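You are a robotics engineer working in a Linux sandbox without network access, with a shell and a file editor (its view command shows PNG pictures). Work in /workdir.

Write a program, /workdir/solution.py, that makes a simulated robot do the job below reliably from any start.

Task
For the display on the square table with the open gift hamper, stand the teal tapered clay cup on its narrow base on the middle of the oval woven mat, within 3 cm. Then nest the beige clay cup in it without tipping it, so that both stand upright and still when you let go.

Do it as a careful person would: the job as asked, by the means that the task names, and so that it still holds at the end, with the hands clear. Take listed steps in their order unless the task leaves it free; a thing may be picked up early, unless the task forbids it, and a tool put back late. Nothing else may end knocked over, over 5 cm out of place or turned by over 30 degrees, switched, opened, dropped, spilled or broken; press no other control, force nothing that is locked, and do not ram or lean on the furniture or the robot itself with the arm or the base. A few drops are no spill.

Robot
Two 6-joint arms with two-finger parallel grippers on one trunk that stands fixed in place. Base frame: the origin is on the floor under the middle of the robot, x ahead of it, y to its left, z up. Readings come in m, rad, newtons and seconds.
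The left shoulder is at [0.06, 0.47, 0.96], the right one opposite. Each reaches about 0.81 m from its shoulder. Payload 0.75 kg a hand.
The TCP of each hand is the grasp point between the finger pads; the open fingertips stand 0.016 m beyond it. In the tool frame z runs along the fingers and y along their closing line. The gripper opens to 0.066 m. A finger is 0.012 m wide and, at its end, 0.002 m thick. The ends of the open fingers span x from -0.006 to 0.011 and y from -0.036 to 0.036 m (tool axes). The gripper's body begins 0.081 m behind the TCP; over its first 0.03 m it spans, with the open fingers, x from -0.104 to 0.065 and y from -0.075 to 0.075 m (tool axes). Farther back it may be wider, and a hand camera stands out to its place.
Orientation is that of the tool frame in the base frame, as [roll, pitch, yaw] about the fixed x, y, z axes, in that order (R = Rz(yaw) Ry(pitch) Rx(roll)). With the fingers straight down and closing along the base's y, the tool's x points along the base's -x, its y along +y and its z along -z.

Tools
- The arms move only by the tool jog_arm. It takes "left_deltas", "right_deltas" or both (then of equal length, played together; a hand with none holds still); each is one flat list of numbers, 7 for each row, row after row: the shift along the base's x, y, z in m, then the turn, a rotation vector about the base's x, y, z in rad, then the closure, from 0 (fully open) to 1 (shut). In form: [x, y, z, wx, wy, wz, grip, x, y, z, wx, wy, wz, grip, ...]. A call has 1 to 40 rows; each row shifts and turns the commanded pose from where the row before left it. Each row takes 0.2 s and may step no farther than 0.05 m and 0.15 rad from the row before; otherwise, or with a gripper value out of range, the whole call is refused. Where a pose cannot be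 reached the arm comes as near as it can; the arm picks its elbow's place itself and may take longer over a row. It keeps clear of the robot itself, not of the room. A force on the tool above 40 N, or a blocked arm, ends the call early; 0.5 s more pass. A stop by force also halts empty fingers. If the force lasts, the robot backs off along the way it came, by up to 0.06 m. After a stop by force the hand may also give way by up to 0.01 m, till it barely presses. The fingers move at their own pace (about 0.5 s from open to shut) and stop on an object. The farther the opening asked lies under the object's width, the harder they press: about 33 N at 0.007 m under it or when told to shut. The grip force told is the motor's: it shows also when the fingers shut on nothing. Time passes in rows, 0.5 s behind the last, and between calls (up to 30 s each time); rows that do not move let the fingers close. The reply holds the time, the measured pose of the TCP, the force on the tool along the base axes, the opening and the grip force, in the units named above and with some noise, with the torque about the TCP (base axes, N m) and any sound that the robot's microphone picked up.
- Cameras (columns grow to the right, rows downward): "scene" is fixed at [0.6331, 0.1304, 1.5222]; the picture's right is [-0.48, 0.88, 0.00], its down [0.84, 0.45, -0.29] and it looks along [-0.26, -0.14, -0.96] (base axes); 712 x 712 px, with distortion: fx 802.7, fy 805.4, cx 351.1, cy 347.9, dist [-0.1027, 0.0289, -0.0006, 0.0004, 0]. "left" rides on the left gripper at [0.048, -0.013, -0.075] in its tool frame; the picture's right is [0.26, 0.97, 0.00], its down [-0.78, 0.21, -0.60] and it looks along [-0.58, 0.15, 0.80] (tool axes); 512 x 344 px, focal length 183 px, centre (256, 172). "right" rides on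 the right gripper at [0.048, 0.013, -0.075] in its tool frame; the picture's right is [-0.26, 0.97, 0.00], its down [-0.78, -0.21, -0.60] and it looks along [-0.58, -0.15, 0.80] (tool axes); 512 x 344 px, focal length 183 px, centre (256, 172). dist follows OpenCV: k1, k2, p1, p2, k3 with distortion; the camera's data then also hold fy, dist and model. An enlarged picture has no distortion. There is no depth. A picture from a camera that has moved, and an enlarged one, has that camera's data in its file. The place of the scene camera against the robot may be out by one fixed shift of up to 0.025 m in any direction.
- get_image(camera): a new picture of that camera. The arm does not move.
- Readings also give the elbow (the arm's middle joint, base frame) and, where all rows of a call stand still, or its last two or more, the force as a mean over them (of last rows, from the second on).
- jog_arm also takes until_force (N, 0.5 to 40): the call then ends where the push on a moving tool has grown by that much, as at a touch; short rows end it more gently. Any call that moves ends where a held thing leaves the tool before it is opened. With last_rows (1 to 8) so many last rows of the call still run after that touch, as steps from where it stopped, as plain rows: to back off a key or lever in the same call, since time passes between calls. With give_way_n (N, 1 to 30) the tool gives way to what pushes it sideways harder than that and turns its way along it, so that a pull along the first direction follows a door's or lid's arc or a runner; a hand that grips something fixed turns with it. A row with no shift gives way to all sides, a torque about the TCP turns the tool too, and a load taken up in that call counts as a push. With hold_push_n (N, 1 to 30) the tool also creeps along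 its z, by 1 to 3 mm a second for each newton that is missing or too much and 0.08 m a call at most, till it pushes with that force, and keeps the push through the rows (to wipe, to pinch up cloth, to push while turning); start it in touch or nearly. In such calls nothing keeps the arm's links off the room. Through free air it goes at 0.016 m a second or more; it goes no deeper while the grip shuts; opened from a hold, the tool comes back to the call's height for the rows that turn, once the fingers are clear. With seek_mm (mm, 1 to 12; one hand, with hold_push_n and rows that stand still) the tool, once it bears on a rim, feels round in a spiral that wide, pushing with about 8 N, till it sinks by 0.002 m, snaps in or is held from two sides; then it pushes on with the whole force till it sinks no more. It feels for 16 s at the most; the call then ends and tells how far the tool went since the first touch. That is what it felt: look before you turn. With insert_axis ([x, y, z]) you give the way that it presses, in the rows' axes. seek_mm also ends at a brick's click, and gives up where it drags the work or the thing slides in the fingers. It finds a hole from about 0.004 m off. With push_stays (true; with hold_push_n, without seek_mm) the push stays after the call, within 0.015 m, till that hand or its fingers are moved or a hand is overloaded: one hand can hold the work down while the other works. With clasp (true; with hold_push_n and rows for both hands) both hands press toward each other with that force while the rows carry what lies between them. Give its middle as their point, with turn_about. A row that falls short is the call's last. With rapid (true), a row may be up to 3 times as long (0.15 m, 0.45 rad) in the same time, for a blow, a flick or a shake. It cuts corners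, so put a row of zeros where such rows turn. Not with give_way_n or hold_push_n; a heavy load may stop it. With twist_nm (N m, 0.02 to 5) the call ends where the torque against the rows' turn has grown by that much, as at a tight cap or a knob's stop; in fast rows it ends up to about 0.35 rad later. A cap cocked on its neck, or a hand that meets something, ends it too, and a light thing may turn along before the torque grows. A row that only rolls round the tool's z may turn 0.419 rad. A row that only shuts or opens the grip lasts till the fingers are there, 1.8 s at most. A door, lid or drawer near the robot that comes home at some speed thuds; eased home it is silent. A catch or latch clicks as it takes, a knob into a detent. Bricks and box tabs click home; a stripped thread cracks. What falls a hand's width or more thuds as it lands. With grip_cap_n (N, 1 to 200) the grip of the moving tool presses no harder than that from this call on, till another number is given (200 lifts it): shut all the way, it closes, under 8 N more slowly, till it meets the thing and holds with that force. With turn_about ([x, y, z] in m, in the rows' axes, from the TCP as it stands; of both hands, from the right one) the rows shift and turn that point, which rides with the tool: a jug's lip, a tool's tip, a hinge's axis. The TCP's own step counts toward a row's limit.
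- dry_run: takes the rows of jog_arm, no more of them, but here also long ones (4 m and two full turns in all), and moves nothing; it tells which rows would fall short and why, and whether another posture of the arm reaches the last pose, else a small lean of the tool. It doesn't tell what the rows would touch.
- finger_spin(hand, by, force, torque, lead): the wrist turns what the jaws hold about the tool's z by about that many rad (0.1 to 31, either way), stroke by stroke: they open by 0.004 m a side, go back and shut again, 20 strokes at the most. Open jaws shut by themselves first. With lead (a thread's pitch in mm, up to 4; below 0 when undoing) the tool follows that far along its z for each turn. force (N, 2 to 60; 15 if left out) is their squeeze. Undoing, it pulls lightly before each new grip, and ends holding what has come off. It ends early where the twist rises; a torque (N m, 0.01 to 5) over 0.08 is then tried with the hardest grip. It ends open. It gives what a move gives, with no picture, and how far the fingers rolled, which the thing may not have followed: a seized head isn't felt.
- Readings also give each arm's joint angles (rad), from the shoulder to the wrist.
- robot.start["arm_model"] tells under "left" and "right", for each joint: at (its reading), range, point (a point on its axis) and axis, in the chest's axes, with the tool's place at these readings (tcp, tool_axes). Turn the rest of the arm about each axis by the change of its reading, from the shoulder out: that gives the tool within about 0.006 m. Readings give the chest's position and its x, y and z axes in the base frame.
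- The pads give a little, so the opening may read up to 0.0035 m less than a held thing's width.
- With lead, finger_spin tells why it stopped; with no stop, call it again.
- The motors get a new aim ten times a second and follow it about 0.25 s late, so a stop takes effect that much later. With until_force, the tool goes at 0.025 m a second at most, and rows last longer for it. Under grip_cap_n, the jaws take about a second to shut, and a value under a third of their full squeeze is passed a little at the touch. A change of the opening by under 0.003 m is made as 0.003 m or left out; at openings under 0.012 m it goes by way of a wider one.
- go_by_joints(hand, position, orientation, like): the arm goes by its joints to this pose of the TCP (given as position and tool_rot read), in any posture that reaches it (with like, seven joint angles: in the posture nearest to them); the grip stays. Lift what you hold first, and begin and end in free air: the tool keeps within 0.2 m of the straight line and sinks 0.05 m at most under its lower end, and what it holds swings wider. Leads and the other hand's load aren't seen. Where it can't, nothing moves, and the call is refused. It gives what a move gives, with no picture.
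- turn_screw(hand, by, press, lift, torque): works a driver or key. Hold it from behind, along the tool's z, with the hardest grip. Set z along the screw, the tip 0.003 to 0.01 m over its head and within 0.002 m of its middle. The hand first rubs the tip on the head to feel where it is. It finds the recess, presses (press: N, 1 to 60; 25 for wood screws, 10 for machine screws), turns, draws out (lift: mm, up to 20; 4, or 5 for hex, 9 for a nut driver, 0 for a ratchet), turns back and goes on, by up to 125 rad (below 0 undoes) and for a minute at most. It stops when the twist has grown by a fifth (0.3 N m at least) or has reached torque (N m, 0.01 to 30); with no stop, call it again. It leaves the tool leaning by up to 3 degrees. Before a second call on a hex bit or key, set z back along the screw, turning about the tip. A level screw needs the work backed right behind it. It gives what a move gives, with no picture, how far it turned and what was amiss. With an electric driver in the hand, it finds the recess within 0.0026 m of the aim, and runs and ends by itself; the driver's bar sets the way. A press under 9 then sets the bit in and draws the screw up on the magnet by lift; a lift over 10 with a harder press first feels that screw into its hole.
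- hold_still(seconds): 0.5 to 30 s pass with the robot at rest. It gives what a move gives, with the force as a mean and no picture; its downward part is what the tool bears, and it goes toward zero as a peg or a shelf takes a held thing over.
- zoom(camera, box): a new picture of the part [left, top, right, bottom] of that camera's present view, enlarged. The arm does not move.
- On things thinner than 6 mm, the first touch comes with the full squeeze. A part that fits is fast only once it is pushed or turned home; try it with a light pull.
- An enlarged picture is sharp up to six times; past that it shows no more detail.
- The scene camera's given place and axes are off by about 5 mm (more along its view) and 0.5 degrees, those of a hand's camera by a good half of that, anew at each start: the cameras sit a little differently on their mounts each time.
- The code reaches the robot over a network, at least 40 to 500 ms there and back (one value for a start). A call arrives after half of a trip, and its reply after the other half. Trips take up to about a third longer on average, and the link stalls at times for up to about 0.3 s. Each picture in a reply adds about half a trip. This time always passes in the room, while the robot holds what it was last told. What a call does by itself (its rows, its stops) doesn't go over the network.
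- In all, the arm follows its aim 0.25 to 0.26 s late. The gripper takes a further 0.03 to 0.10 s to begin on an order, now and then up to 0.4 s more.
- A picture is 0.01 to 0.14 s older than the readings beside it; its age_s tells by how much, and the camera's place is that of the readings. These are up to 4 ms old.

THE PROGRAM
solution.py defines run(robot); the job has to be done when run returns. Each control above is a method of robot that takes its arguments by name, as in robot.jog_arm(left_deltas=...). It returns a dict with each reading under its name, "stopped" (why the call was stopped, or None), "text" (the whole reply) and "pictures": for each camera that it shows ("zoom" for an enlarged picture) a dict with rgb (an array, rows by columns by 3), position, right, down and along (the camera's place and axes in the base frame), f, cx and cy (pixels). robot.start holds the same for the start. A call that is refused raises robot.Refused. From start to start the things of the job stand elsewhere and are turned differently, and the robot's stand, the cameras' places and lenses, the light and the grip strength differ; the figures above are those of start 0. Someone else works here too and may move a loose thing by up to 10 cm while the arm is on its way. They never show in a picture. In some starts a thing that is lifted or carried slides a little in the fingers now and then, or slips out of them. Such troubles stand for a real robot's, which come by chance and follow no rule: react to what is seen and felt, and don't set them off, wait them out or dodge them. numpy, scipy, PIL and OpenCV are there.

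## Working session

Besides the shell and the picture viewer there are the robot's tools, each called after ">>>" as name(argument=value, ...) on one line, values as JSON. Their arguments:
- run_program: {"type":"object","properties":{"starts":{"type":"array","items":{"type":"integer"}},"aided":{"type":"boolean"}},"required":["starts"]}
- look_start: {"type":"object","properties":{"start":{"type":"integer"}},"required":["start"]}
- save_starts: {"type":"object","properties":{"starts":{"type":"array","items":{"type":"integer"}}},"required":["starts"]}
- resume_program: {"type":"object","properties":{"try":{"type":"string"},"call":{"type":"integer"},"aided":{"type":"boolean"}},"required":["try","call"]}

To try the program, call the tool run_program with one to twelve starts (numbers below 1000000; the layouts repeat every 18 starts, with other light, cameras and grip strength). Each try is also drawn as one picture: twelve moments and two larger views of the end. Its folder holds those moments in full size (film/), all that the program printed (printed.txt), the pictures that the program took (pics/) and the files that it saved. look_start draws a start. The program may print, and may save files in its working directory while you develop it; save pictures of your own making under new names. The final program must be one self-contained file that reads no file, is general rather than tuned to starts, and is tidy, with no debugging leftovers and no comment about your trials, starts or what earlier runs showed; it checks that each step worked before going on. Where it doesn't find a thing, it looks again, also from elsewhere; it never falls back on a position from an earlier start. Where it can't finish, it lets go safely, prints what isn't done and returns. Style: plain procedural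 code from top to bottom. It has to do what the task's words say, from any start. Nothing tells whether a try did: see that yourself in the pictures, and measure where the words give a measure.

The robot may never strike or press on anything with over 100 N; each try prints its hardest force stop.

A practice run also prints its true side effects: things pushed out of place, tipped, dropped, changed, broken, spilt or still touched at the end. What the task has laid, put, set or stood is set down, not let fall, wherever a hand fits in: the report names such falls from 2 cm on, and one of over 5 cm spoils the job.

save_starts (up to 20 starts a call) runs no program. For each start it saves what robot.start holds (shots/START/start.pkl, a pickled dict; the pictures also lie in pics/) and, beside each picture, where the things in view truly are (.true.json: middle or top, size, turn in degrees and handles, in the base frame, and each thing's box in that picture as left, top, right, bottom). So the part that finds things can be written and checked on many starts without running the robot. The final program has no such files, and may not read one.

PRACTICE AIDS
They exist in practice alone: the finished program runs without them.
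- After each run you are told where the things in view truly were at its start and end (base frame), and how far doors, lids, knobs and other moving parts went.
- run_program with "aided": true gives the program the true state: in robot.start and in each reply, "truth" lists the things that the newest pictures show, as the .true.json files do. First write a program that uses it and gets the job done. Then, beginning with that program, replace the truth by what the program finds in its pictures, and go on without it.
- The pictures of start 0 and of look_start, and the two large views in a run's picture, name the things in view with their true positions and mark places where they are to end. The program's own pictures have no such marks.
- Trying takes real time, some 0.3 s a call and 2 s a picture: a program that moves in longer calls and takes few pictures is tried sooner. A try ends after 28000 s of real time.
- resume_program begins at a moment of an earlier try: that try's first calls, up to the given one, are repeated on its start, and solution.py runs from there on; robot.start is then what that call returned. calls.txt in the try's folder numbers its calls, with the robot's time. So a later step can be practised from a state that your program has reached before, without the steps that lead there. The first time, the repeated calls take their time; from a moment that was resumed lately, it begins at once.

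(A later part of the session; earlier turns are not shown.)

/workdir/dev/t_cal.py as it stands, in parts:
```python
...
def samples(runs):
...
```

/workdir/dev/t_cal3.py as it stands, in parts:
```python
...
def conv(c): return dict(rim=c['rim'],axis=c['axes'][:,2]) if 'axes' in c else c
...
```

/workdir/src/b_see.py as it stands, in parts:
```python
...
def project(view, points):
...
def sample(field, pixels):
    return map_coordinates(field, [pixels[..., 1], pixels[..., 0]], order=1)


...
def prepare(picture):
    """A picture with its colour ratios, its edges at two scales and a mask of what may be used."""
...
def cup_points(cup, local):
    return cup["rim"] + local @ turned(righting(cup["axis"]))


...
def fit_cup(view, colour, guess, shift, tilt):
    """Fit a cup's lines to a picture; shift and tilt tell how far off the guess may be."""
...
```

```bash
cd /workdir && cat src/c_plan.py && cat src/d_move.py
```

```text
# ---------------------------------------------------------------- reach and room
# A stance is where the wrist is (heading and distance from the shoulder, height) and its three joint angles.

def read_pose(reading, hand):
    return np.array(reading[hand + "_position"]), Rotation.from_euler("xyz", reading[hand + "_tool_rot"]).as_matrix()


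def describe_arm(start, hand):
    """An arm's sizes and its camera's mount; shift and skew take its readings to the map."""
    model = start["arm_model"][hand]
    shoulder, elbow, wrist = np.array(model["point"])[[1, 3, 5]]
    upper, fore, palm = np.linalg.norm([elbow - shoulder, wrist - elbow, model["tcp"] - wrist], axis=1)
    position, axes = read_pose(start, hand)
    camera = start["pictures"][hand]
    mount = np.array([camera["position"] - position, camera["right"], camera["down"], camera["along"]]) @ axes
    return {"shoulder": shoulder + start["chest position"], "upper": upper, "fore": fore, "palm": palm,
            "mount": mount, "shift": np.zeros(3), "skew": np.eye(3), "closure": 0.0}


def forearm(arm, stance):
    """The wrist's place, the forearm's axes (z along it) and the upper arm's rise."""
    heading, out, height = stance[..., 0], stance[..., 1], stance[..., 2] - arm["shoulder"][2]
    span, slope = np.hypot(out, height), np.arctan2(height, out)
    rise, drop = (np.arccos(np.clip((a * a + span * span - b * b) / (2 * a * span), -1, 1))
                  for a, b in ((arm["upper"], arm["fore"]), (arm["fore"], arm["upper"])))
    axes = turned(heading[..., None] * UP) @ turned((np.pi / 2 + drop - slope)[..., None] * [0, 1, 0])
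    reach = np.stack([out * np.cos(heading), out * np.sin(heading), height], -1)
    return arm["shoulder"] + arm["shift"] + reach, axes, slope + rise


def stance_of(arm, position, axes):
    axes = arm["skew"].T @ axes
    wrist = position - arm["shift"] - arm["palm"] * axes[..., 2]
    x, y, _ = np.moveaxis(wrist - arm["shoulder"], -1, 0)
    place = np.stack([np.arctan2(y, x), np.hypot(x, y), wrist[..., 2]], -1)
    m = np.swapaxes(forearm(arm, place)[1], -1, -2) @ axes
    return np.concatenate([place, np.stack([np.arctan2(m[..., 1, 2], m[..., 0, 2]), np.arccos(m[..., 2, 2].clip(-1, 1)),
                                            np.arctan2(m[..., 2, 1], -m[..., 2, 0])], -1)], -1)


def pose_of(arm, stance):
    wrist, axes, _ = forearm(arm, stance)
    axes = axes @ turned(stance[..., 3:4] * UP) @ turned(stance[..., 4:5] * [0, 1, 0]) @ turned(stance[..., 5:] * UP)
    return wrist + arm["palm"] * axes[..., 2], arm["skew"] @ axes


def overhead(arm, position, axes):
    """The pose at travel height from which the hand comes down to a pose."""
    stance = stance_of(arm, position, axes)
    stance[..., 1], stance[..., 2] = stance[..., 1].clip(0.28, 0.52), TRAVEL_HEIGHT
    return forearm(arm, stance)[0] + arm["palm"] * axes[..., 2] @ arm["skew"]


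def ease(arm, position, axes):
    """How far poses are, in rad, from the joints' limits, a stretched arm and a straight wrist."""
    stance = stance_of(arm, position, axes)
    _, out, height, roll, pitch, spin = np.moveaxis(stance, -1, 0)
    slack = arm["upper"] + arm["fore"] - np.hypot(out, height - arm["shoulder"][2])
    return np.min([forearm(arm, stance)[2] - 0.16, 8 * (slack - 0.012), 4 * (out - 0.14), 2.9 - abs(roll),
                   2.9 - abs(spin), pitch - 0.25, 2.15 - pitch], 0)


def obstacles(job, without):
    """Columns round all that stands on the table, but for cups at the given places, and round the robot's plate."""
    columns = [ROBOT_PLATE]
    for name, parts in COLUMNS.items():
        if job["things"].get(name) is not None:
            pose = job["things"][name]
            for x, y, *sizes, top in parts:
                columns.append((*placed(pose, np.array([[x, y, 0]]))[0, :2], pose[2], *sizes, TABLE_TOP + top))
    for cup in job["cups"].values():
        if level_distance(cup["rim"], np.array(without)).min() > 0.03:
            columns.append((*cup["rim"][:2], 0, 0, 0, RIM_RADIUS, cup["rim"][2]))
    return np.array(columns)


def room(columns, middles, radii):
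    """The least gap between a group of balls and the columns."""
    x, y, turn, half_x, half_y, rounding, top = columns.T
    dx, dy = middles[..., :1] - x, middles[..., 1:2] - y
    along = abs(dx * np.cos(turn) + dy * np.sin(turn)) - half_x
    across = abs(dy * np.cos(turn) - dx * np.sin(turn)) - half_y
    beside = np.hypot(along.clip(0), across.clip(0)) + np.maximum(along, across).clip(max=0) - rounding
    over = middles[..., 2:] - top
    gap = np.hypot(beside.clip(0), over.clip(0)) + np.maximum(beside, over).clip(max=0)
    return (gap.min(-1) - radii).min(-1)


def hand_room(columns, arm, position, axes, opening):
    fingers = np.array(FINGER_BALLS) + [0, opening / 2, 0, 0]
    balls = np.vstack([fingers, fingers * [1, -1, 1, 1], BODY_BALLS])
    middles = position[..., None, :] + balls[:, :3] @ np.swapaxes(axes, -1, -2)
    wrist, along, _ = forearm(arm, stance_of(arm, position, axes))
    sleeve = wrist[..., None, :] - np.linspace(0.05, 0.25, 5)[:, None] * along[..., None, :, 2]
    return np.minimum(room(columns, middles, balls[:, 3]), room(columns, sleeve, FOREARM_RADIUS))


def cup_room(columns, rim):
    """The gap beside and under an upright cup."""
    return room(columns, rim[..., None, :] + cup_body(upright(np.zeros(3)), 16), 0.0)


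def strain(gap, leeway):
    """A cost that rises as room and reach run out; from FORBIDDEN on, the motion is not to be made."""
    return (3 * (1 - gap / 0.035).clip(0) ** 2 + 8 * (1 - gap / 0.015).clip(0) ** 2 + (1 - leeway / 0.3).clip(0) ** 2
            + FORBIDDEN * ((gap < 0.003) | (leeway < 0)))


# ---------------------------------------------------------------- plans
# A cup is wider than the gripper, so it is taken by its wall. A grip is the side of the hand that
# the cup is on, the hand's tilt about its closing line, and its heading.

def pinch(rim, side, tilt, heading):
    side, tilt, heading = (np.asarray(value, float)[..., None] for value in (side, tilt, heading))
    level = turned(heading * UP)
    axes = level @ turned(side * [WALL_LEAN, 0, 0]) @ turned((np.pi - tilt) * [0, 1, 0])
    return rim - side * WALL_RADIUS * level[..., 1] - GRIP_DEPTH * UP, axes


def visit_cost(columns, arm, position, axes):
    """Cost of coming down to poses from travel height with open fingers."""
    hover = position + HOVER * UP
    line = np.concatenate([np.linspace(position, hover, 4), np.linspace(hover, overhead(arm, hover, axes), 6)[1:]])
    axes = np.broadcast_to(axes, line.shape + (3,))
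    return strain(hand_room(columns, arm, line, axes, OPENING).min(0), ease(arm, line, axes).min(0))


def carry_way(start, end, lift, bow):
    """Places of a cup's rim from over its start to the end, bowed to one side."""
    first, last = start + lift * UP, end + max(start[2] + lift - end[2], 0) * UP
    middle = np.r_[(first + last)[:2] / 2, last[2]] + bow * unit(np.cross(UP, end - start))
    return np.vstack([np.linspace(first, middle, 5), np.linspace(middle, last, 5)[1:]])


def plan_move(job, colour, end, over, nesting):
    """The cheapest way to take a cup, carry its rim to some way over the end and set it down there.

    Nesting is easier with room to turn the cup both ways. A grip near to how a hand now is comes cheaper.
    """
    start = job["cups"][colour]["rim"]
    columns = obstacles(job, [start])
    least = CUP_HEIGHT - SEAT_RISE if start[2] > TABLE_TOP + CUP_HEIGHT + 0.025 and not nesting else 0
    ways = [(carry_way(start, end + over * UP, least + lift, bow), 12 * lift + 10 * abs(bow))
            for lift in (LIFT, 0.06, 0.1, 0.18) for bow in (0, -0.02, 0.02, -0.04, 0.04)]
    others = obstacles(job, [start, end] if nesting else [start])
    ways = [(way, cost + 6 * (1 - cup_room(others, way[1:-1]).min() / 0.02).clip(0) ** 2) for way, cost in ways]
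    ways = sorted(ways, key=lambda way: way[1])[:4]
    headings = np.radians(np.arange(-180, 180, 6))
    grips = lattice([-1, 1], np.radians(np.arange(-21, 45, 7)), headings)
    side, tilt, _ = grips[::len(headings)].T
    turns = (headings[None] - headings[:, None] + np.pi) % (2 * np.pi) - np.pi
    options = []
    for hand, arm in job["arms"].items():
        take, leave = (visit_cost(obstacles(job, [start, rim]), arm, *pinch(rim, *grips.T)).reshape(-1, len(headings))
                       for rim in (start, end))
        if nesting:
            leave += 0.5 * np.mean([np.roll(leave, k, 1).clip(max=3) for k in range(-3, 4)], 0)
        if job["working"]:
            change = np.linalg.norm(pinch(start, *grips.T)[1] - hand_pose(job, hand)[1], axis=(1, 2))
            take += 0.2 * (change.reshape(take.shape) + (change.reshape(take.shape) > 0.2)) if hand == job["working"] else 1.0
        liking = 4 * (tilt - 0.2) ** 2 + 0.15 * (side * arm["mount"][0, 1] > 0)
        cost = liking[:, None, None] + take[:, :, None] + leave[:, None, :] + 0.4 * turns ** 2
        k, a, b = np.unravel_index(np.argsort(cost, None)[:150], cost.shape)
        if cost.min() >= FORBIDDEN:
            continue
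        for way, way_cost in ways:
            for lateness in (0.6, 1, 2):
                along = headings[a, None] + turns[a, b, None] * np.linspace(0, 1, len(way)) ** lateness
                poses = pinch(way, side[k, None], tilt[k, None], along)
                total = cost[k, a, b] + way_cost + strain(hand_room(columns, arm, *poses, 0.0).min(1), ease(arm, *poses).min(1))
                total += FORBIDDEN * (abs(np.diff(stance_of(arm, *poses)[..., 3:], axis=1)).max((1, 2)) > 0.7)
                n = np.argmin(total)
                options.append({"cost": total[n], "hand": hand, "grip": (side[k[n]], tilt[k[n]], headings[a[n]]),
                                "way": way, "axes": poses[1][n]})
    return min((option for option in options if option["cost"] < FORBIDDEN), key=lambda option: option["cost"], default=None)


# ---------------------------------------------------------------- motions

def hand_pose(job, hand):
    position, axes = read_pose(job["reading"], hand)
    return position + job["arms"][hand]["shift"], job["arms"][hand]["skew"] @ axes


def jog(job, hand, poses, pace):
    """Lead the hand through poses, from where it is read to be. False where it was stopped."""
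    position, axes = hand_pose(job, hand)
    rows = []
    for goal, goal_axes in poses:
        shift, turn = goal - position, turn_between(axes, goal_axes)
        count = 1 + int(max(np.linalg.norm(shift) / pace, np.linalg.norm(turn) / min(5 * pace, 0.14)))
        rows += [[*shift / count, *turn / count, job["arms"][hand]["closure"]]] * count
        position, axes = goal, goal_axes
    for k in range(0, len(rows), 40):
        job["reading"] = job["robot"].jog_arm(**{hand + "_deltas": np.ravel(rows[k:k + 40]).tolist()})
        if job["reading"]["stopped"]:
            return False
    return True


def settle(job, hand, position, axes, near=0.002, pace=0.012):
    """Go straight to a pose, then make up for what the soft joints fall short by.

    A hand that ends a little low is left so, as it would first take up slack and then jump up.
    """
    for _ in range(4):
        now, now_axes = hand_pose(job, hand)
        miss = position - now
        miss[2] *= not 0 < miss[2] < 0.007
        if np.linalg.norm(miss) + 0.05 * np.linalg.norm(turn_between(now_axes, axes)) < near:
            break
        if not jog(job, hand, [(now + miss, axes)], pace):
            return False
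    return np.linalg.norm(hand_pose(job, hand)[0] - position) < 0.02


def set_fingers(job, hand, opening):
    job["arms"][hand]["closure"] = 1 - opening / FULL_OPENING
    job["reading"] = job["robot"].jog_arm(**{hand + "_deltas": [0, 0, 0, 0, 0, 0, job["arms"][hand]["closure"]] * 2})


def travel(job, hand, position, axes):
    """Rise to travel height, swing over with the wrist bent, and come down to a pose."""
    arm = job["arms"][hand]
    here, here_axes = hand_pose(job, hand)
    clear = here + UP * np.clip(TABLE_TOP + CUP_HEIGHT + HOVER - here[2], 0, HOVER)
    stances = [stance_of(arm, overhead(arm, p, a), a) for p, a in ((clear, here_axes), (position, axes))]
    steps = 2 + int(np.max(abs(stances[1] - stances[0]) / [0.085, 0.04, 0.04, 0.12, 0.12, 0.12]))
    swing = list(zip(*pose_of(arm, np.linspace(*stances, steps))))
    return jog(job, hand, [(clear, here_axes)] + swing + [(position, axes)], 0.04)


def park(job, hand):
    """Fold an arm in front of the chest, out of the scene camera's view of the table."""
    arm = job["arms"][hand]
    stance = np.array([-np.sign(arm["shoulder"][1]) * PARK[0], PARK[1], TRAVEL_HEIGHT + 0.03, 0, 1.2, 0])
    position, axes = pose_of(arm, stance)
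    return np.linalg.norm(hand_pose(job, hand)[0] - position) < 0.04 or travel(job, hand, position, axes)
```

```bash
cd /workdir && cat src/e_job.py && cat dev/shim.py dev/build.sh dev/p.sh dev/common.py
```

```text
# ---------------------------------------------------------------- looking

def scene_view(job, around=None):
    """The scene camera's picture, or its enlargement round a place."""
    if around is None:
        return prepare(job["robot"].get_image(camera="scene")["pictures"]["scene"])
    scene = job["scene"]
    half = 0.075 * scene["f"] / np.linalg.norm(around - scene["position"])
    middle = project(scene, around).clip(half, np.array(scene["free"].shape[::-1]) - half)
    box = np.r_[middle - half, middle + half].round().astype(int).tolist()
    picture = job["robot"].zoom(camera="scene", box=box)["pictures"]["zoom"]
    scale = 240 / picture["rgb"].shape[1]
    rgb = cv2.resize(picture["rgb"], None, fx=scale, fy=scale, interpolation=cv2.INTER_AREA)
    return prepare(dict(picture, rgb=rgb, **{key: picture[key] * scale for key in ("f", "fy", "cx", "cy") if key in picture}))


def place_camera(job, hand, view):
    position, axes = hand_pose(job, hand)
    place, view["right"], view["down"], view["along"] = job["arms"][hand]["mount"] @ axes.T
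    view["position"] = position + place


def look(job, hand, turn_doubt, place_doubt=None, hold=None):
    """A picture of a hand's camera. It puts the hand's skew right and, given a doubt, its shift."""
    arm, things = job["arms"][hand], job["things"]
    view = prepare(job["robot"].get_image(camera=hand)["pictures"][hand])
    place_camera(job, hand, view)
    hide_fingers(view, *hand_pose(job, hand), job["reading"][hand + "_grip_width"])
    around = dict(view, free=view["free"].copy())
    if hold:
        hide(around, cup_body(in_room(hold, *hand_pose(job, hand))))
    plain = dict(around, free=around["free"].copy())
    for body in [placed(things["mat"], ring(1, 0, 24) * [*MAT_HALF, 0]), *map(cup_body, job["cups"].values())]:
        hide(plain, body)
    turn, support = find_turn_error(plain, (job["room"], things["hamper"][2]), max(turn_doubt, 0.02))
    if support > 30:
        arm["skew"] = turned(turn / (1 + 0.02 / support / turn_doubt ** 2)) @ arm["skew"]
    if place_doubt:
        place_camera(job, hand, around)
        shift, match = find_place_error(around, things, job["cups"].values(), np.array([place_doubt, place_doubt, 0.004]))
        if match > 30:
            arm["shift"] = (arm["shift"] + shift).clip([-0.07, -0.07, -0.012], [0.07, 0.07, 0.012])
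    place_camera(job, hand, view)
    return view


def standing_height(job, place):
    """The height of the rim of a cup that stands at a place, on the mat or beside it."""
    on_mat = (np.r_[place[:2] - job["things"]["mat"][:2], 0] @ turned(job["things"]["mat"][2] * UP))[:2]
    return TABLE_TOP + CUP_HEIGHT + MAT_THICK * (np.linalg.norm(on_mat / (np.array(MAT_HALF) + 0.01)) < 1)


def at_height(view, cup, height):
    """The upright cup that looks the same to a camera with its rim at another height."""
    return upright(on_plane(view, project(view, cup["rim"]), height)[0], np.arctan2(cup["axes"][1, 0], cup["axes"][0, 0]))


def find_cup(job, view, colour, enlarge):
    """The upright cup of a colour, anywhere on the table in a picture."""
    places = table_places(view, TABLE_TOP + CUP_HEIGHT + 0.015, 0.003, job["things"]["hamper"])
    for place, _ in round_places(view, likeness(view, colour), RIM_RADIUS - 0.001, places, 2):
        cup = spot_cup(scene_view(job, place) if enlarge else view, colour, upright(place), 0.01, 0.03, 2.0, 0.025)
        if cup:
            return at_height(view, cup, standing_height(job, cup["rim"]))
    return None


def survey(job):
    """Map the table from the scene camera. Tells what wasn't found."""
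    for hand in HANDS:
        park(job, hand)
    job["working"] = None
    view = job["scene"] = scene_view(job)
    things = job["things"]
    things["hamper"] = find_hamper(view)
    if things["hamper"] is None:
        return "the hamper"
    hide_hamper(view, things["hamper"])
    for name, find in (("mat", find_mat), ("carton", find_carton), ("holder", find_holder)):
        things[name] = find(view, things["hamper"])
        if things[name] is None:
            return "the " + name
    job["room"] = find_room_turn(view, things["mat"])
    cups = {colour: find_cup(job, view, colour, True) for colour in ("teal", "beige")}
    if cups["beige"] and job["teal at"] is not None:
        rise = SEAT_RISE if job["seated"] else LEDGE_RISE
        inner = at_height(view, cups["beige"], job["teal at"][2] + rise)
        if level_distance(inner["rim"], cups["teal"]["rim"] if cups["teal"] else job["teal at"]) < 0.04:
            cups = {"beige": inner, "teal": upright(inner["rim"] - rise * UP)}
    job["cups"] = {colour: cup for colour, cup in cups.items() if cup}
    if cups["teal"]:
        job["teal at"] = cups["teal"]["rim"]
    return next((f"the {colour} cup" for colour, cup in cups.items() if not cup), None)


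# ---------------------------------------------------------------- handling a cup
# A hold is a cup in the tool's axes.

def in_hand(cup, position, axes):
    return {"rim": (cup["rim"] - position) @ axes, "axes": axes.T @ cup["axes"]}


def in_room(hold, position, axes):
    return {"rim": position + axes @ hold["rim"], "axes": axes @ hold["axes"]}


def bearing(hold, rim, axes):
    """The pose nearest to some axes at which the held cup is upright with its rim at a place."""
    axes = turned(righting(axes @ hold["axes"][:, 2])) @ axes
    return rim - axes @ hold["rim"], axes


def holding(job, hand):
    return job["arms"][hand]["closure"] == 1 and job["reading"][hand + "_grip_width"] > 0.0012


def approach(job, colour, *goal):
    """Plan, go over the cup and find out where the hand truly is; then plan again with that."""
    plan = plan_move(job, colour, *goal)
    for _ in range(3):
        if plan is None:
            break
        hand, grip = plan["hand"], plan["grip"]
        position, axes = pinch(job["cups"][colour]["rim"], *grip)
        job["arms"][hand]["closure"] = 1 - OPENING / FULL_OPENING
        if not (park(job, HANDS[hand == "left"]) and travel(job, hand, overhead(job["arms"][hand], position, axes), axes)):
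            return None
        look(job, hand, 0.06, 0.025)
        job["working"] = hand
        plan, planned = plan_move(job, colour, *goal), plan
        if plan and plan["hand"] == hand and plan["grip"] == grip:
            return plan
    return plan and planned


def take(job, colour, plan):
    """Come down on a cup in stages and pinch its wall. None where it isn't, or doesn't stay, as mapped."""
    hand, cup = plan["hand"], job["cups"][colour]
    for height, place_doubt, leeway in ((HOVER, 0.01, 0.018), (0.055, None, 0.009), (0.03, None, 0.007), (0.004, None, 0.007)):
        position, axes = pinch(cup["rim"], *plan["grip"])
        if not settle(job, hand, position + height * UP, axes, 0.002 + 0.06 * height, 0.012 + 0.2 * height):
            return None
        view = look(job, hand, 0.025 if place_doubt else 0.012, place_doubt)
        seen = spot_cup(view, colour, cup, leeway, 0.012, 1.0, 0.018 if place_doubt else 0.006)
        if seen is None or level_distance(seen["rim"], cup["rim"]) > leeway:
            return None
        cup = dict(seen, axes=turned(righting(seen["axes"][:, 2])) @ seen["axes"])
    if not settle(job, hand, *pinch(cup["rim"], *plan["grip"])):
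        return None
    set_fingers(job, hand, 0.0)
    plan["way"][:3] += np.linspace(1, 0, 3, endpoint=False)[:, None] * (cup["rim"] - job["cups"].pop(colour)["rim"])
    plan["start"] = cup["rim"]
    return check_hold(job, hand, colour, in_hand(cup, *hand_pose(job, hand)))[0]


def check_hold(job, hand, colour, hold, turn_doubt=0.012, place_doubt=None):
    """How the cup now sits in the fingers, or None where it is out of them; and the picture round it."""
    if not holding(job, hand):
        return None, None
    view = look(job, hand, turn_doubt, place_doubt, hold)
    pose = hand_pose(job, hand)
    guess = in_room(hold, *pose)
    cup = (spot_cup(view, colour, guess, 0.008, 0.08, 0.1, 0.009) or spot_cup(view, colour, guess, 0.02, 0.3, 0.1, 0.018)
           or guess)
    hide(view, cup_body(cup))
    return in_hand(cup, *pose), view


def carry(job, hand, colour, hold, way, turns):
    """Lift the cup and take it along a way, in stretches that make up for the arm's sag and any slide."""
    for first, last in ((0, 1), (1, 5), (5, 9)):
        poses = [bearing(hold, rim, axes) for rim, axes in zip(way[first:last], turns[first:last])]
        arrived = jog(job, hand, poses, 0.02) and settle(job, hand, *poses[-1], 0.005)
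        hold, _ = check_hold(job, hand, colour, hold, 0.025, 0.008 if last == 9 else None)
        if hold is None or not arrived:
            return hold, False
    return hold, True


def set_down(job, hand, hold, rim, axes):
    """Lower the held cup over a place of its rim till it bears on something. Tells where its rim then is."""
    position, axes = bearing(hold, rim, axes)
    friction = []
    for height in (0.018, 0.009):
        if not settle(job, hand, position + height * UP, axes, 0.003):
            break
        friction.append(job["reading"][hand + "_contact_force"][2])
    else:
        push = min(TOUCH + max(friction) - friction[-1], 20)
        job["reading"] = job["robot"].jog_arm(**{hand + "_deltas": [0, 0, -0.0012, 0, 0, 0, 1] * 30}, until_force=push)
    return in_room(hold, *hand_pose(job, hand))["rim"]


def let_go(job, hand):
    """Open the fingers round the wall and rise straight out of the cup."""
    position, axes = hand_pose(job, hand)
    if job["arms"][hand]["closure"] == 1:
        set_fingers(job, hand, 0.03)
    settle(job, hand, position + 0.05 * UP, axes, 0.012, 0.015)
    set_fingers(job, hand, OPENING)


def find_under(job, hand, hold):
    """The hold, and the teal cup as seen past the held one: from right over it or from a step back."""
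    teal, axes = job["cups"]["teal"], hand_pose(job, hand)[1]
    for back in (0.0, 0.025):
        settle(job, hand, *bearing(hold, teal["rim"] + 0.1 * UP - back * unit(axes[:, 0] * [1, 1, 0]), axes), 0.005)
        hold, view = check_hold(job, hand, "beige", hold)
        seen = hold and spot_cup(view, "teal", teal, 0.02, 0.012, 1.0, 0.018)
        if seen or hold is None:
            break
    return hold, seen


def nest(job, hand, hold, rim, axes):
    """Lower the beige cup into the teal one. Where it catches, ease it up, turn it a little and try again."""
    aims = [turned(turn * UP) @ axes for turn in SEAT_TURNS]
    poses = map(np.array, zip(*[bearing(hold, rim + SEAT_RISE * UP, aim) for aim in aims]))
    costs = visit_cost(obstacles(job, [rim]), job["arms"][hand], *poses)
    caught = []
    for aim in (aim for aim, cost in zip(aims, costs) if cost <= max(costs[0], 2)):
        settle(job, hand, *bearing(hold, rim + 0.072 * UP, aim), 0.005)
        hold, _ = check_hold(job, hand, "beige", hold, 0.005)
        if hold is None:
            return False
        reached = set_down(job, hand, hold, rim + LEDGE_RISE * UP, aim)
        rise = reached[2] - rim[2]
        if not holding(job, hand):
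            return False
        if rise < (SEAT_RISE + LEDGE_RISE) / 2 or (len(caught) > 1 and rise < np.median(caught) - 0.007):
            return True
        caught.append(rise)
        rim = np.r_[(rim[:2] + reached[:2]) / 2, rim[2]]
    return False


def move_cup(job, colour, end, nesting):
    """Take a cup and stand it with its rim at the end, or nest it there; failing that, put it back."""
    plan = approach(job, colour, end, CUP_HEIGHT - SEAT_RISE + 0.02 if nesting else LIFT, nesting)
    if plan is None:
        return
    hand = plan["hand"]
    hold, arrived = take(job, colour, plan), False
    if hold:
        job["seated"] = False
        hold, arrived = carry(job, hand, colour, hold, plan["way"], plan["axes"])
    if arrived and nesting:
        hold, teal = find_under(job, hand, hold)
        arrived = bool(teal)
        if arrived:
            settle(job, hand, *bearing(hold, teal["rim"] + 0.1 * UP, plan["axes"][-1]), 0.003)
            job["seated"] = nest(job, hand, hold, teal["rim"], plan["axes"][-1])
    elif arrived:
        set_down(job, hand, hold, end, plan["axes"][-1])
    if hold and not arrived:
        back = np.argmin(np.linalg.norm(plan["way"] - in_room(hold, *hand_pose(job, hand))["rim"], axis=1))
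        steps = np.linspace(back, 0, 9).round().astype(int)
        hold, _ = carry(job, hand, colour, hold, plan["way"][steps], plan["axes"][steps])
        if hold:
            set_down(job, hand, hold, plan["start"], plan["axes"][0])
    let_go(job, hand)


def seat_again(job):
    """Take the beige cup where it has caught in the teal one, with the hand that can turn it best."""
    plan = approach(job, "beige", job["cups"]["beige"]["rim"], LIFT, True)
    if plan:
        hold = take(job, "beige", plan)
        job["seated"] = bool(hold) and nest(job, plan["hand"], hold, plan["start"] - LEDGE_RISE * UP, plan["axes"][-1])
        let_go(job, plan["hand"])


# ---------------------------------------------------------------- the job

def work(job):
    """Look at the table and do the next thing that it lacks, till it is right. Tells what isn't done."""
    lacking, aside, seatings = None, None, 0
    for _ in range(12):
        missing = survey(job)
        if missing:
            lacking = missing + " was not found"
            continue
        teal, beige = job["cups"]["teal"]["rim"], job["cups"]["beige"]["rim"]
        middle = np.r_[job["things"]["mat"][:2], TABLE_TOP + MAT_THICK + CUP_HEIGHT]
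        nested = level_distance(teal, beige) < 0.01
        aside = beige if aside is None else aside
        if level_distance(teal, middle) > (0.024 if nested else 0.016):
            lacking = "the teal cup is not on the middle of the mat"
            if nested or level_distance(beige, middle) < 0.09:
                move_cup(job, "beige", aside, False)
            else:
                move_cup(job, "teal", middle, False)
        elif not nested:
            lacking = "the beige cup is not nested in the teal one"
            move_cup(job, "beige", teal + SEAT_RISE * UP, True)
        elif job["seated"]:
            return None
        else:
            lacking = "the beige cup is in the teal one, but may not be fully seated"
            seatings += 1
            if seatings > 3:
                break
            seat_again(job)
    return lacking


def run(robot):
    job = {"robot": robot, "reading": robot.start, "things": {}, "cups": {}, "teal at": None, "seated": False,
           "working": None, "arms": {hand: describe_arm(robot.start, hand) for hand in HANDS}}
    lacking = work(job)
    print("Not done: " + lacking if lacking else "Done: the cups stand nested on the middle of the mat.")


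# ======== development wrapper
import pickle as _pk, time as _time, traceback as _tb
np.set_printoptions(suppress=True, linewidth=200, precision=4)
_LOG = []
_ST = {"truth": [], "n": 0}
def _cups():
    return [t for t in _ST["truth"] if t["name"] == "clay cup"]
class _Spy:
    def __init__(self, robot):
        self.r, self.start, self.Refused = robot, robot.start, robot.Refused
        self.last = robot.start
    def __getattr__(self, name):
        def call(**k):
            r = getattr(self.r, name)(**k)
            _ST["n"] += 1
            _LOG.append((_ST["n"], name, k, r))
            if name == "jog_arm":
                for h in HANDS:
                    if h + "_deltas" in k:
                        rows = np.reshape(k[h + "_deltas"], (-1, 7))
                        want = np.array(self.last[h + "_position"]) + rows[:, :3].sum(0)
                        R = Rotation.from_euler("xyz", self.last[h + "_tool_rot"])
                        for w in rows[:, 3:6]: R = Rotation.from_rotvec(w) * R
                        e = (Rotation.from_euler("xyz", r[h + "_tool_rot"]) * R.inv()).as_rotvec()
                        print("#%d %.1fs %s %d rows d=%s -> %s err mm %s deg %s F %s w %.4f/%.0fN %s" % (_ST["n"], r["clock"], h[0], len(rows), (1000 * rows[:, :3].sum(0)).round(0), r[h + "_position"],
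                              (1000 * (r[h + "_position"] - want)).round(1), np.degrees(e).round(1), r[h + "_contact_force"], r[h + "_grip_width"], r[h + "_grasp_force"], r["stopped"] or ""),
                              *[l for l in r["text"].split("\n") if "sound" in l or "heard" in l or "thud" in l])
            if "clock" in r and "left_position" in r: self.last = r
            if r.get("truth") is not None and r.get("pictures"):
                _ST["truth"] = r["truth"]
                print("#%d %s %s" % (_ST["n"], name, k.get("camera")), "TRUE", [(t["centre"], "tilt", t["tilt"], "yaw", t["yaw"]) for t in _cups()])
            elif r.get("pictures"): print("#%d %s %s" % (_ST["n"], name, k.get("camera")))
            return r
        return call
_spot = spot_cup
def spot_cup(view, colour, guess, *a, **k):
    c = _spot(view, colour, guess, *a, **k)
    _LOG.append((_ST["n"], "spot", dict(colour=colour, guess=guess, a=a, k=k, free=np.packbits(view["free"] > 0.5), position=view["position"]), c))
    if c is None: print("    spot", colour, "NONE")
    else: print("    spot", colour, "rim", c["rim"], "moved", (1000 * (c["rim"] - guess["rim"])).round(1), "tilt", np.degrees(-righting(c["axes"][:, 2]))[:2].round(1),
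                "spin %.0f val %.2f seen %.2f sharp %.2f tint %.2f" % (np.degrees(np.arctan2(c["axes"][1, 0], c["axes"][0, 0])), c["value"], c["seen"], c["sharp"], c["tint"]))
    return c
_plan = plan_move
def plan_move(job, colour, *a, **k):
    p = _plan(job, colour, *a, **k)
    print("    plan", colour, p and ("cost %.2f" % p["cost"], p["hand"], p["grip"][0], np.degrees(p["grip"][1:]).round(), "turn %.0f" % np.degrees(turn_between(p["axes"][0], p["axes"][-1])[2]), p["way"][[0, 4, -1]].round(3).tolist()))
    return p
_survey = survey
def survey(job, *a, **k):
    o = _survey(job, *a, **k)
    print("    survey", {n: v if v is None else v.round(3).tolist() for n, v in job["things"].items()}, {n: c["rim"].round(3).tolist() for n, c in job["cups"].items()}, "room %.1f" % np.degrees(job.get("room", 0)))
    return o
_fte, _fpe, _look = find_turn_error, find_place_error, look
def find_turn_error(view, *a):
    r = _fte(view, *a); _ST["note"] = "turn %s (%.0f)" % (np.degrees(r[0]).round(1), r[1]); return r
def find_place_error(view, *a):
    r = _fpe(view, *a); _ST["note"] += " place %s (%.0f)" % ((1000 * r[0]).round(), r[1]); return r
def look(job, hand, *a, **k):
    v = _look(job, hand, *a, **k); arm = job["arms"][hand]
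    print("    look", _ST["note"], "=> skew", np.degrees(Rotation.from_matrix(arm["skew"]).as_rotvec()).round(1), "shift", (1000 * arm["shift"]).round())
    _LOG.append((_ST["n"], "look", dict(hand=hand, a=a, k=k), dict(cam={q: v[q] for q in ("position", "right", "down", "along")}, pose=hand_pose(job, hand), width=job["reading"][hand + "_grip_width"], things=dict(job["things"]), cups=dict(job["cups"]), room=job["room"])))
    return v
_set_down = set_down
def set_down(job, hand, hold, rim, axes):
    r = _set_down(job, hand, hold, rim, axes)
    job["robot"].get_image(camera=hand)
    print("    SETDOWN off", (1000 * (r - rim)).round(1), "true", [(t["centre"], t["tilt"], t["yaw"]) for t in _cups()])
    return r
_run = run
def run(robot):
    t0 = _time.process_time()
    try: _run(_Spy(robot))
    except Exception: print("CRASH", _tb.format_exc())
    print("cpu %.1f" % (_time.process_time() - t0))
    _pk.dump([(0, "start", {}, robot.start)] + _LOG, open("log.pkl", "wb"))
#!/bin/bash
cd /workdir; cat src/[a-y]_*.py > dev/sol.py
if [ "$1" = final ]; then cp dev/sol.py solution.py; elif [ -n "$1" ]; then cat dev/sol.py $1 > solution.py; fi
#!/bin/bash
sed 's/TRUE //; s/, .tilt., / t/g; s/, .yaw., / y/g; s/np.float64//g' /workdir/runs/$1/printed.txt | cut -c1-${2:-190}
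import json,pickle,cv2,numpy as np,sys
sys.path.insert(0,'/workdir/dev')
from mont import mont
def load(i):
    d=pickle.load(open(f'/workdir/shots/{i}/start.pkl','rb'))
    th=[]
    for c in('scene','left','right'):
        for t in json.load(open(f'/workdir/shots/{i}/pics/000_{c}.true.json'))['things']:
            if not any(t['name']==o['name'] and t['centre']==o['centre'] for o in th): th.append(t)
    return d,th
def proj(p,P):
    P=np.atleast_2d(P)-p['position']
    x=P@p['right']/(P@p['along']); y=P@p['down']/(P@p['along'])
    if 'dist' in p:
        k1,k2,p1,p2,k3=p['dist']; r=x*x+y*y; g=1+k1*r+k2*r*r+k3*r**3
        x,y=x*g+2*p1*x*y+p2*(r+2*x*x), y*g+p1*(r+2*y*y)+2*p2*x*y
    return np.c_[p['cx']+p['f']*x,p['cy']+p.get('fy',p['f'])*y]
def circ(c,r,n=60):
    a=np.linspace(0,2*np.pi,n,endpoint=False)
    return np.c_[c[0]+r*np.cos(a),c[1]+r*np.sin(a),np.full(n,c[2])]
from scipy.spatial.transform import Rotation as Rot
from scipy.optimize import least_squares
def thing_pts(t):
    c=np.array(t['centre']); s=np.array(t['size'])/2; n=t['name']
    if t['tilt']>3: return None
    a=np.linspace(0,2*np.pi,48,endpoint=False); e=np.c_[np.cos(a),np.sin(a)]
    def ring(k,z): return np.c_[e*s[:2]*k,np.full(48,z)]
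    if n=='clay cup': L=np.vstack([ring(1,s[2]),ring(.88,-0.0),ring(.6,-s[2])])
    elif n in('incense box','hamper box','hamper insert','display table'): L=np.array([[x,y,z] for x in(-1,1) for y in(-1,1) for z in(-1,1)])*s
    elif 'jar' in n: L=np.vstack([ring(.95,s[2]),ring(1,0),ring(1,-s[2])])
    elif n=='oval woven mat': L=np.vstack([ring(1,s[2]),ring(1,-s[2])])
    elif n=='incense holder': L=np.vstack([ring(1,-s[2]),ring(1,-s[2]+0.01)])
    else: return None
    return c+Rot.from_euler('z',t['yaw'],degrees=True).apply(L)
def moved(p,x):
    R=Rot.from_rotvec(x[3:]); q=dict(p); q['position']=np.array(p['position'])+x[:3]
    for k in('right','down','along'): q[k]=R.apply(np.array(p[k]))
    return q
def true_cam(p,things,verbose=False):
    T=[(thing_pts(t),np.array(t['box'],float),t['name']) for t in things if 'box' in t]
    T=[(P,b,n) for P,b,n in T if P is not None and ((P-p['position'])@p['along']).min()>0.03 and np.abs(b).max()<900]
    def res(x):
        q=moved(p,x); o=[]
        for P,b,n in T:
            u=proj(q,P); o.append(np.r_[u.min(0),u.max(0)]-b)
        return np.r_[np.concatenate(o),x[:3]/0.03,x[3:]/0.3]
    s=least_squares(res,np.zeros(6),x_scale=0.01); s=least_squares(res,s.x,loss='cauchy',f_scale=1,x_scale=0.01)
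    r=res(s.x)[:-6]
    if verbose:
        for (P,b,n),e in zip(T,r.reshape(-1,4)): print('    ',n,b,e.round(1))
    return s.x,np.median(np.abs(r)),len(T)
import os
STARTS=sorted(int(x) for x in os.listdir('/workdir/shots'))
def scene_true(i):
    f=f'/workdir/shots/{i}/cam.pkl'; d,th=load(i)
    if not os.path.exists(f):
        x,e,n=true_cam(d['pictures']['scene'],json.load(open(f'/workdir/shots/{i}/pics/000_scene.true.json'))['things']); pickle.dump(x,open(f,'wb'))
    return d,th,moved(d['pictures']['scene'],pickle.load(open(f,'rb')))
def named(th):
    m=[t for t in th if t['name']=='oval woven mat'][0]; a=np.radians(m['yaw']+180); u=np.array([np.cos(a),np.sin(a),0]); v=np.array([u[1],-u[0],0]); c=np.array(m['centre'])*[1,1,0]
    cups=sorted([t for t in th if t['name']=='clay cup'],key=lambda t:-(np.array(t['centre'])-c)@u)
    W=lambda a,b,z:c+a*u+b*v+[0,0,z]
    return dict(teal=cups[0],beige=cups[1],mat=m,W=W,yaw=m['yaw'])
```

```bash
cd /workdir && cat dev/t_cal.py dev/t_cal3.py dev/t_rise3.py && ls runs/011_start1 runs/011_start1/pics | head -30 && dev/p.sh 011_start1 | grep -E "SETDOWN|plan|survey" | cut -c1-220
```

```text
from common import *
import sol as S
np.set_printoptions(suppress=True,linewidth=200,precision=2)
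def samples(runs):
    out=[]
    for run in runs:
        L=pickle.load(open(f'/workdir/runs/{run}/log.pkl','rb')); pic=None
        for n,name,k,r in L:
            if name=='get_image': pic=(k['camera'],r)
            if name=='zoom': pic=None
            if name=='look': cam=r['cam']
            if name=='spot' and pic and pic[0]!='scene' and r:
                p=dict(pic[1]['pictures'][pic[0]],**cam); free=np.unpackbits(k['free'])[:344*512].reshape(344,512).astype(np.float32)
                out.append(dict(run=run,n=n,p=p,free=free,cup=r,colour=k['colour'],guess=k['guess'],a=k['a'],truth=pic[1].get('truth')))
    return out
if __name__=='__main__':
    X=samples(['011_start1','011_start3']); print(len(X))
    S.CUP_OVAL[:]=1; S.RIM_RADIUS=.0387; S.MOUTH_RADIUS=.0365
    ims=[]
    for x in [X[i] for i in (1,3,5,9,12,-22,-21,-14)]:
        v=S.prepare(x['p']); v['free']=x['free']; c=S.fit_cup(v,x['colour'],x['cup'],.006,.03,1e-3)
        u=S.project(v,S.cup_body(c)); lo=np.maximum(u.min(0)-10,0).astype(int); size=int((u.max(0)-lo).max()+10); k=400/size
        im=cv2.warpAffine(x['p']['rgb'],np.array([[k,0,-lo[0]*k],[0,k,-lo[1]*k]]),(400,400),flags=cv2.INTER_CUBIC)[...,::-1].copy()
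        a,b,w=S.cup_lines(v,c)
        for q in (S.project(v,c['rim']+a@c['axes'].T)-lo)*k: cv2.circle(im,tuple(q.round().astype(int)),1,(0,0,255),-1)
        cv2.putText(im,'%s %d %.2f'%(x['run'],x['n'],c['value']),(2,12),0,.4,(255,255,255)); ims.append(im)
    cv2.imwrite('/workdir/view/z.png',np.vstack([np.hstack(ims[:4]),np.hstack(ims[4:])]))
from t_cal import *
def tile(x,v,c,text,size=300):
    u=S.project(v,S.cup_body(c)); lo=(u.min(0)-10).astype(int); k=size/int((u.max(0)-lo).max()+10)
    im=cv2.warpAffine(x['p']['rgb'],np.array([[k,0,-lo[0]*k],[0,k,-lo[1]*k]]),(size,size),flags=cv2.INTER_CUBIC)[...,::-1].copy()
    fr=cv2.warpAffine(v['free'],np.array([[k,0,-lo[0]*k],[0,k,-lo[1]*k]]),(size,size)); im[fr<.5]=im[fr<.5]*.7+[60,0,0]
    a,b,w=S.cup_lines(v,c)
    for q in (S.project(v,c['rim']+a)-lo)*k: cv2.circle(im,tuple(q.round().astype(int)),1,(0,0,255),-1)
    cv2.putText(im,text,(2,12),0,.4,(255,255,255)); return im
def sheet(ims,n=5,name='z'):
    ims=ims+[ims[0]*0]*(-len(ims)%n); cv2.imwrite(f'/workdir/view/{name}.png',np.vstack([np.hstack(ims[i:i+n]) for i in range(0,len(ims),n)]))
def conv(c): return dict(rim=c['rim'],axis=c['axes'][:,2]) if 'axes' in c else c
if __name__=='__main__':
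    X=samples(['011_start1','011_start3','008_start6']); R=[]
    for x in X:
        v=S.prepare(x['p']); v['free']=x['free']; c=S.spot_cup(v,x['colour'],conv(x['guess']),*[x['a'][i] for i in(0,1,3)]) if len(x['a'])==4 else 0
        if c==0: continue
        if c is None: print('NONE',x['run'],x['n']); continue
        R.append((c['value']/c['seen']**.5,tile(x,v,c,'%s %d v%.2f s%.2f h%.2f t%.2f'%(x['run'][-6:],x['n'],c['value'],c['seen'],c['sharp'],c['tint']))))
    R.sort(key=lambda r:r[0]); sheet([r[1] for r in R[:10]+R[30::12][:5]])
from t_cal3 import *
ims=[]
for run in ['011_start1','011_start3','008_start6']:
    L=pickle.load(open(f'/workdir/runs/{run}/log.pkl','rb')); hold=None
    for n,name,k,r in L:
        if name=='jog_arm': rd=r
        if name=='look':
            hand=k['hand']; p0,a0=S.read_pose(rd,hand); shift=r['pose'][0]-p0; skew=r['pose'][1]@a0.T; pose=r['pose']; mount=np.array([r['cam']['position']-pose[0],r['cam']['right'],r['cam']['down'],r['cam']['along']])@pose[1]
        if name=='spot' and r and k['colour']=='beige' and 'pose' in dir(): c=conv(r); hold=((c['rim']-pose[0])@pose[1],c['axis']@pose[1])
        if name=='get_image' and k['camera']!='scene' and hold:
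            t=sorted([t for t in r['truth'] if t['name']=='clay cup'],key=lambda t:t['centre'][2])
            if len(t)<2 or np.linalg.norm(np.subtract(t[0]['centre'],t[1]['centre']))>.053 or rd[k['camera']+'_grip_width']>.04: continue
            p,a=S.read_pose(rd,hand); p=p+shift; a=skew@a; m=mount@a.T
            v=S.prepare(dict(r['pictures'][hand],position=p+m[0],right=m[1],down=m[2],along=m[3])); S.hide_fingers(v,p,a,rd[hand+'_grip_width'])
            c=S.spot_cup(v,'beige',dict(rim=p+a@hold[0],axis=a@hold[1]),.008,.08,.012)
            rise=S.nest_rise(v,c); e=v['position']-c['rim']
            tr=1000*(t[1]['centre'][2]-t[0]['centre'][2])
            print(run,n,'true %.0f'%tr,'tilts',t[0]['tilt'],t[1]['tilt'],'est',rise and round(1000*rise,1),'off-axis %.0f up %.0f'%(1000*np.hypot(*e[:2]),1000*e[2]),'tilt %.1f'%np.degrees(np.arccos(c['axis'][2])))
            ims.append(tile(dict(p=v),v,c,'%s %d true %.0f est %s'%(run[-6:],n,tr,rise and round(1000*rise))))
sheet(ims[::3])
runs/011_start1:
calls.txt
film
film.png
log.pkl
pics
printed.txt
solution.py

runs/011_start1/pics:
000_left.json
000_left.png
000_right.json
000_right.png
000_scene.json
000_scene.png
004_scene.json
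004_scene.png
005_zoom.json
005_zoom.png
006_zoom.json
006_zoom.png
009_left.json
009_left.png
012_left.json
012_left.png
015_left.json
015_left.png
018_left.json
018_left.png
    survey {'hamper': [0.72, 0.01, 4.502], 'mat': [0.482, 0.041, 0.728], 'carton': [0.586, -0.203, 0.659], 'holder': [0.421, -0.055, 0.0]} {'teal': [0.623, 0.209, 0.701], 'beige': [0.496, -0
    plan teal ('cost 1.36', 'left', (-1.0), array([21.,  6.]), 'turn -6', [[0.623, 0.209, 0.729], [0.522, 0.151, 0.735], [0.482, 0.041, 0.735]])
    plan teal ('cost 1.33', 'left', (-1.0), array([21.,  6.]), 'turn -6', [[0.623, 0.209, 0.729], [0.537, 0.138, 0.735], [0.482, 0.041, 0.735]])
    SETDOWN off [-0.8  0.4  5.2] true [([0.488, 0.044, 0.668], 1, -148.0), ([0.496, -0.158, 0.661], 0, -49.0)]
    survey {'hamper': [0.719, 0.01, 4.502], 'mat': [0.482, 0.04, 0.732], 'carton': [0.586, -0.203, 0.656], 'holder': [0.421, -0.055, 0.0]} {'teal': [0.489, 0.038, 0.707], 'beige': [0.496, -0
    plan beige ('cost 4.52', 'right', (-1.0), array([35., 78.]), 'turn -42', [[0.496, -0.164, 0.729], [0.533, -0.061, 0.808], [0.489, 0.038, 0.808]])
    plan beige ('cost 5.63', 'right', (-1.0), array([35., 78.]), 'turn -36', [[0.496, -0.164, 0.729], [0.533, -0.061, 0.808], [0.489, 0.038, 0.808]])
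    survey {'hamper': [0.719, 0.01, 4.501], 'mat': [0.482, 0.04, 0.735], 'carton': [0.586, -0.202, 0.66], 'holder': [0.421, -0.055, 0.0]} {'teal': [0.489, 0.038, 0.707], 'beige': [0.549, -0.
    plan beige ('cost 7.86', 'right', (-1.0), array([28., 12.]), 'turn 36', [[0.549, -0.137, 0.761], [0.519, -0.049, 0.808], [0.489, 0.038, 0.808]])
    plan beige ('cost 9.58', 'right', (-1.0), array([35., 12.]), 'turn 30', [[0.549, -0.137, 0.761], [0.5, -0.056, 0.808], [0.489, 0.038, 0.808]])
    plan beige ('cost 9.34', 'right', (-1.0), array([35., 12.]), 'turn 30', [[0.549, -0.137, 0.761], [0.5, -0.056, 0.808], [0.489, 0.038, 0.808]])
    SETDOWN off [-3.  -2.6  0.7] true [([0.488, 0.042, 0.668], 2, -148.0), ([0.488, 0.039, 0.713], 0, -16.0)]
    SETDOWN off [-1.7 -1.9  4.8] true [([0.487, 0.041, 0.668], 2, -149.0), ([0.486, 0.039, 0.717], 1, -23.0)]
    SETDOWN off [-1.2 -0.   0.6] true [([0.487, 0.041, 0.668], 1, -147.0), ([0.486, 0.04, 0.713], 1, -19.0)]
    survey {'hamper': [0.719, 0.01, 4.501], 'mat': [0.482, 0.04, 0.734], 'carton': [0.586, -0.203, 0.661], 'holder': [0.421, -0.055, 0.0]} {'beige': [0.489, 0.036, 0.752], 'teal': [0.489, 0.
    plan beige ('cost 0.35', 'left', (1.0), array([ 14., -96.]), 'turn 0', [[0.489, 0.036, 0.78], [0.489, 0.036, 0.78], [0.489, 0.036, 0.78]])
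    plan beige ('cost 0.39', 'left', (1.0), array([ 14., -96.]), 'turn 0', [[0.489, 0.036, 0.78], [0.489, 0.036, 0.78], [0.489, 0.036, 0.78]])
    SETDOWN off [ 0.9 -0.6 -0.3] true [([0.487, 0.042, 0.667], 0, -145.0), ([0.488, 0.042, 0.712], 1, -15.0)]
    SETDOWN off [-1.3  1.8  1.2] true [([0.485, 0.047, 0.668], 2, -142.0), ([0.486, 0.045, 0.712], 1, -8.0)]
    SETDOWN off [-1.4  0.6  1.7] true [([0.485, 0.047, 0.668], 1, -143.0), ([0.487, 0.046, 0.712], 0, -1.0)]
    SETDOWN off [ 0.2 -0.5  3.1] true [([0.486, 0.045, 0.668], 2, -152.0), ([0.486, 0.042, 0.715], 1, -22.0)]
    SETDOWN off [-0.2 -0.1  7.6] true [([0.485, 0.044, 0.668], 1, -153.0), ([0.485, 0.041, 0.719], 1, -30.0)]
    SETDOWN off [-1.4  0.8  2.9] true [([0.484, 0.044, 0.668], 1, -153.0), ([0.483, 0.042, 0.715], 2, -34.0)]
    SETDOWN off [0.1 0.1 4. ] true [([0.485, 0.044, 0.668], 1, -153.0), ([0.485, 0.043, 0.716], 1, -26.0)]
    SETDOWN off [-0.1  0.1  3.8] true [([0.485, 0.044, 0.668], 1, -153.0), ([0.486, 0.043, 0.715], 1, -19.0)]
    SETDOWN off [-0.8  1.1 -5.2] true [([0.485, 0.045, 0.668], 0, -154.0), ([0.486, 0.045, 0.706], 1, -11.0)]
    survey {'hamper': [0.719, 0.01, 4.501], 'mat': [0.482, 0.039, 0.73], 'carton': [0.586, -0.203, 0.662], 'holder': [0.421, -0.055, 0.0]} {'beige': [0.487, 0.039, 0.742], 'teal': [0.487, 0.
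```

```bash
cd /workdir/dev && bash build.sh && cat > t_harm.py <<'EOF'
from t_cal3 import *
X=samples(['011_start1','011_start3','008_start6'])
ims=[]
for x in X:
    if not x['truth']: continue
    v=S.prepare(x['p']); v['free']=x['free']
    c=S.fit_cup(v,x['colour'],conv(x['cup']),.005,.03)
    T=[t for t in x['truth'] if t['name']=='clay cup']
    if not T: continue
    t=min(T,key=lambda t:np.linalg.norm(np.array(t['centre'])+[0,0,.04]-c['rim']))
    # unwrap rim zone
    ang=np.radians(np.arange(0,360,1.)); R=np.arange(.030,.043,.0001)
    P=np.stack([R[:,None]*np.cos(ang),R[:,None]*np.sin(ang),np.zeros((len(R),360))-.0006],-1)
    px=S.project(v,S.cup_points(c,P))
    im=np.stack([S.sample(x['p']['rgb'][...,k].astype(np.float32),px) for k in(2,1,0)],-1).astype(np.uint8)
    im=cv2.resize(im,None,fx=3,fy=1,interpolation=cv2.INTER_CUBIC)
    for k in range(20): cv2.line(im,(int(3*((t['yaw']+18*k)%360)),0),(int(3*((t['yaw']+18*k)%360)),10),(0,0,255) if k%2==0 else (255,0,0),1)
    cv2.putText(im,'%s %d d=%.0f'%(x['run'],x['n'],1000*np.linalg.norm(c['rim']-v['position'])),(2,125),0,.4,(255,255,255)); ims.append(im)
print(len(ims))
cv2.imwrite('/workdir/view/z.png',np.vstack([ims[i] for i in (0,2,3,5,12,15,-22)]))
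EOF
python t_harm.py
```

```text
84
```

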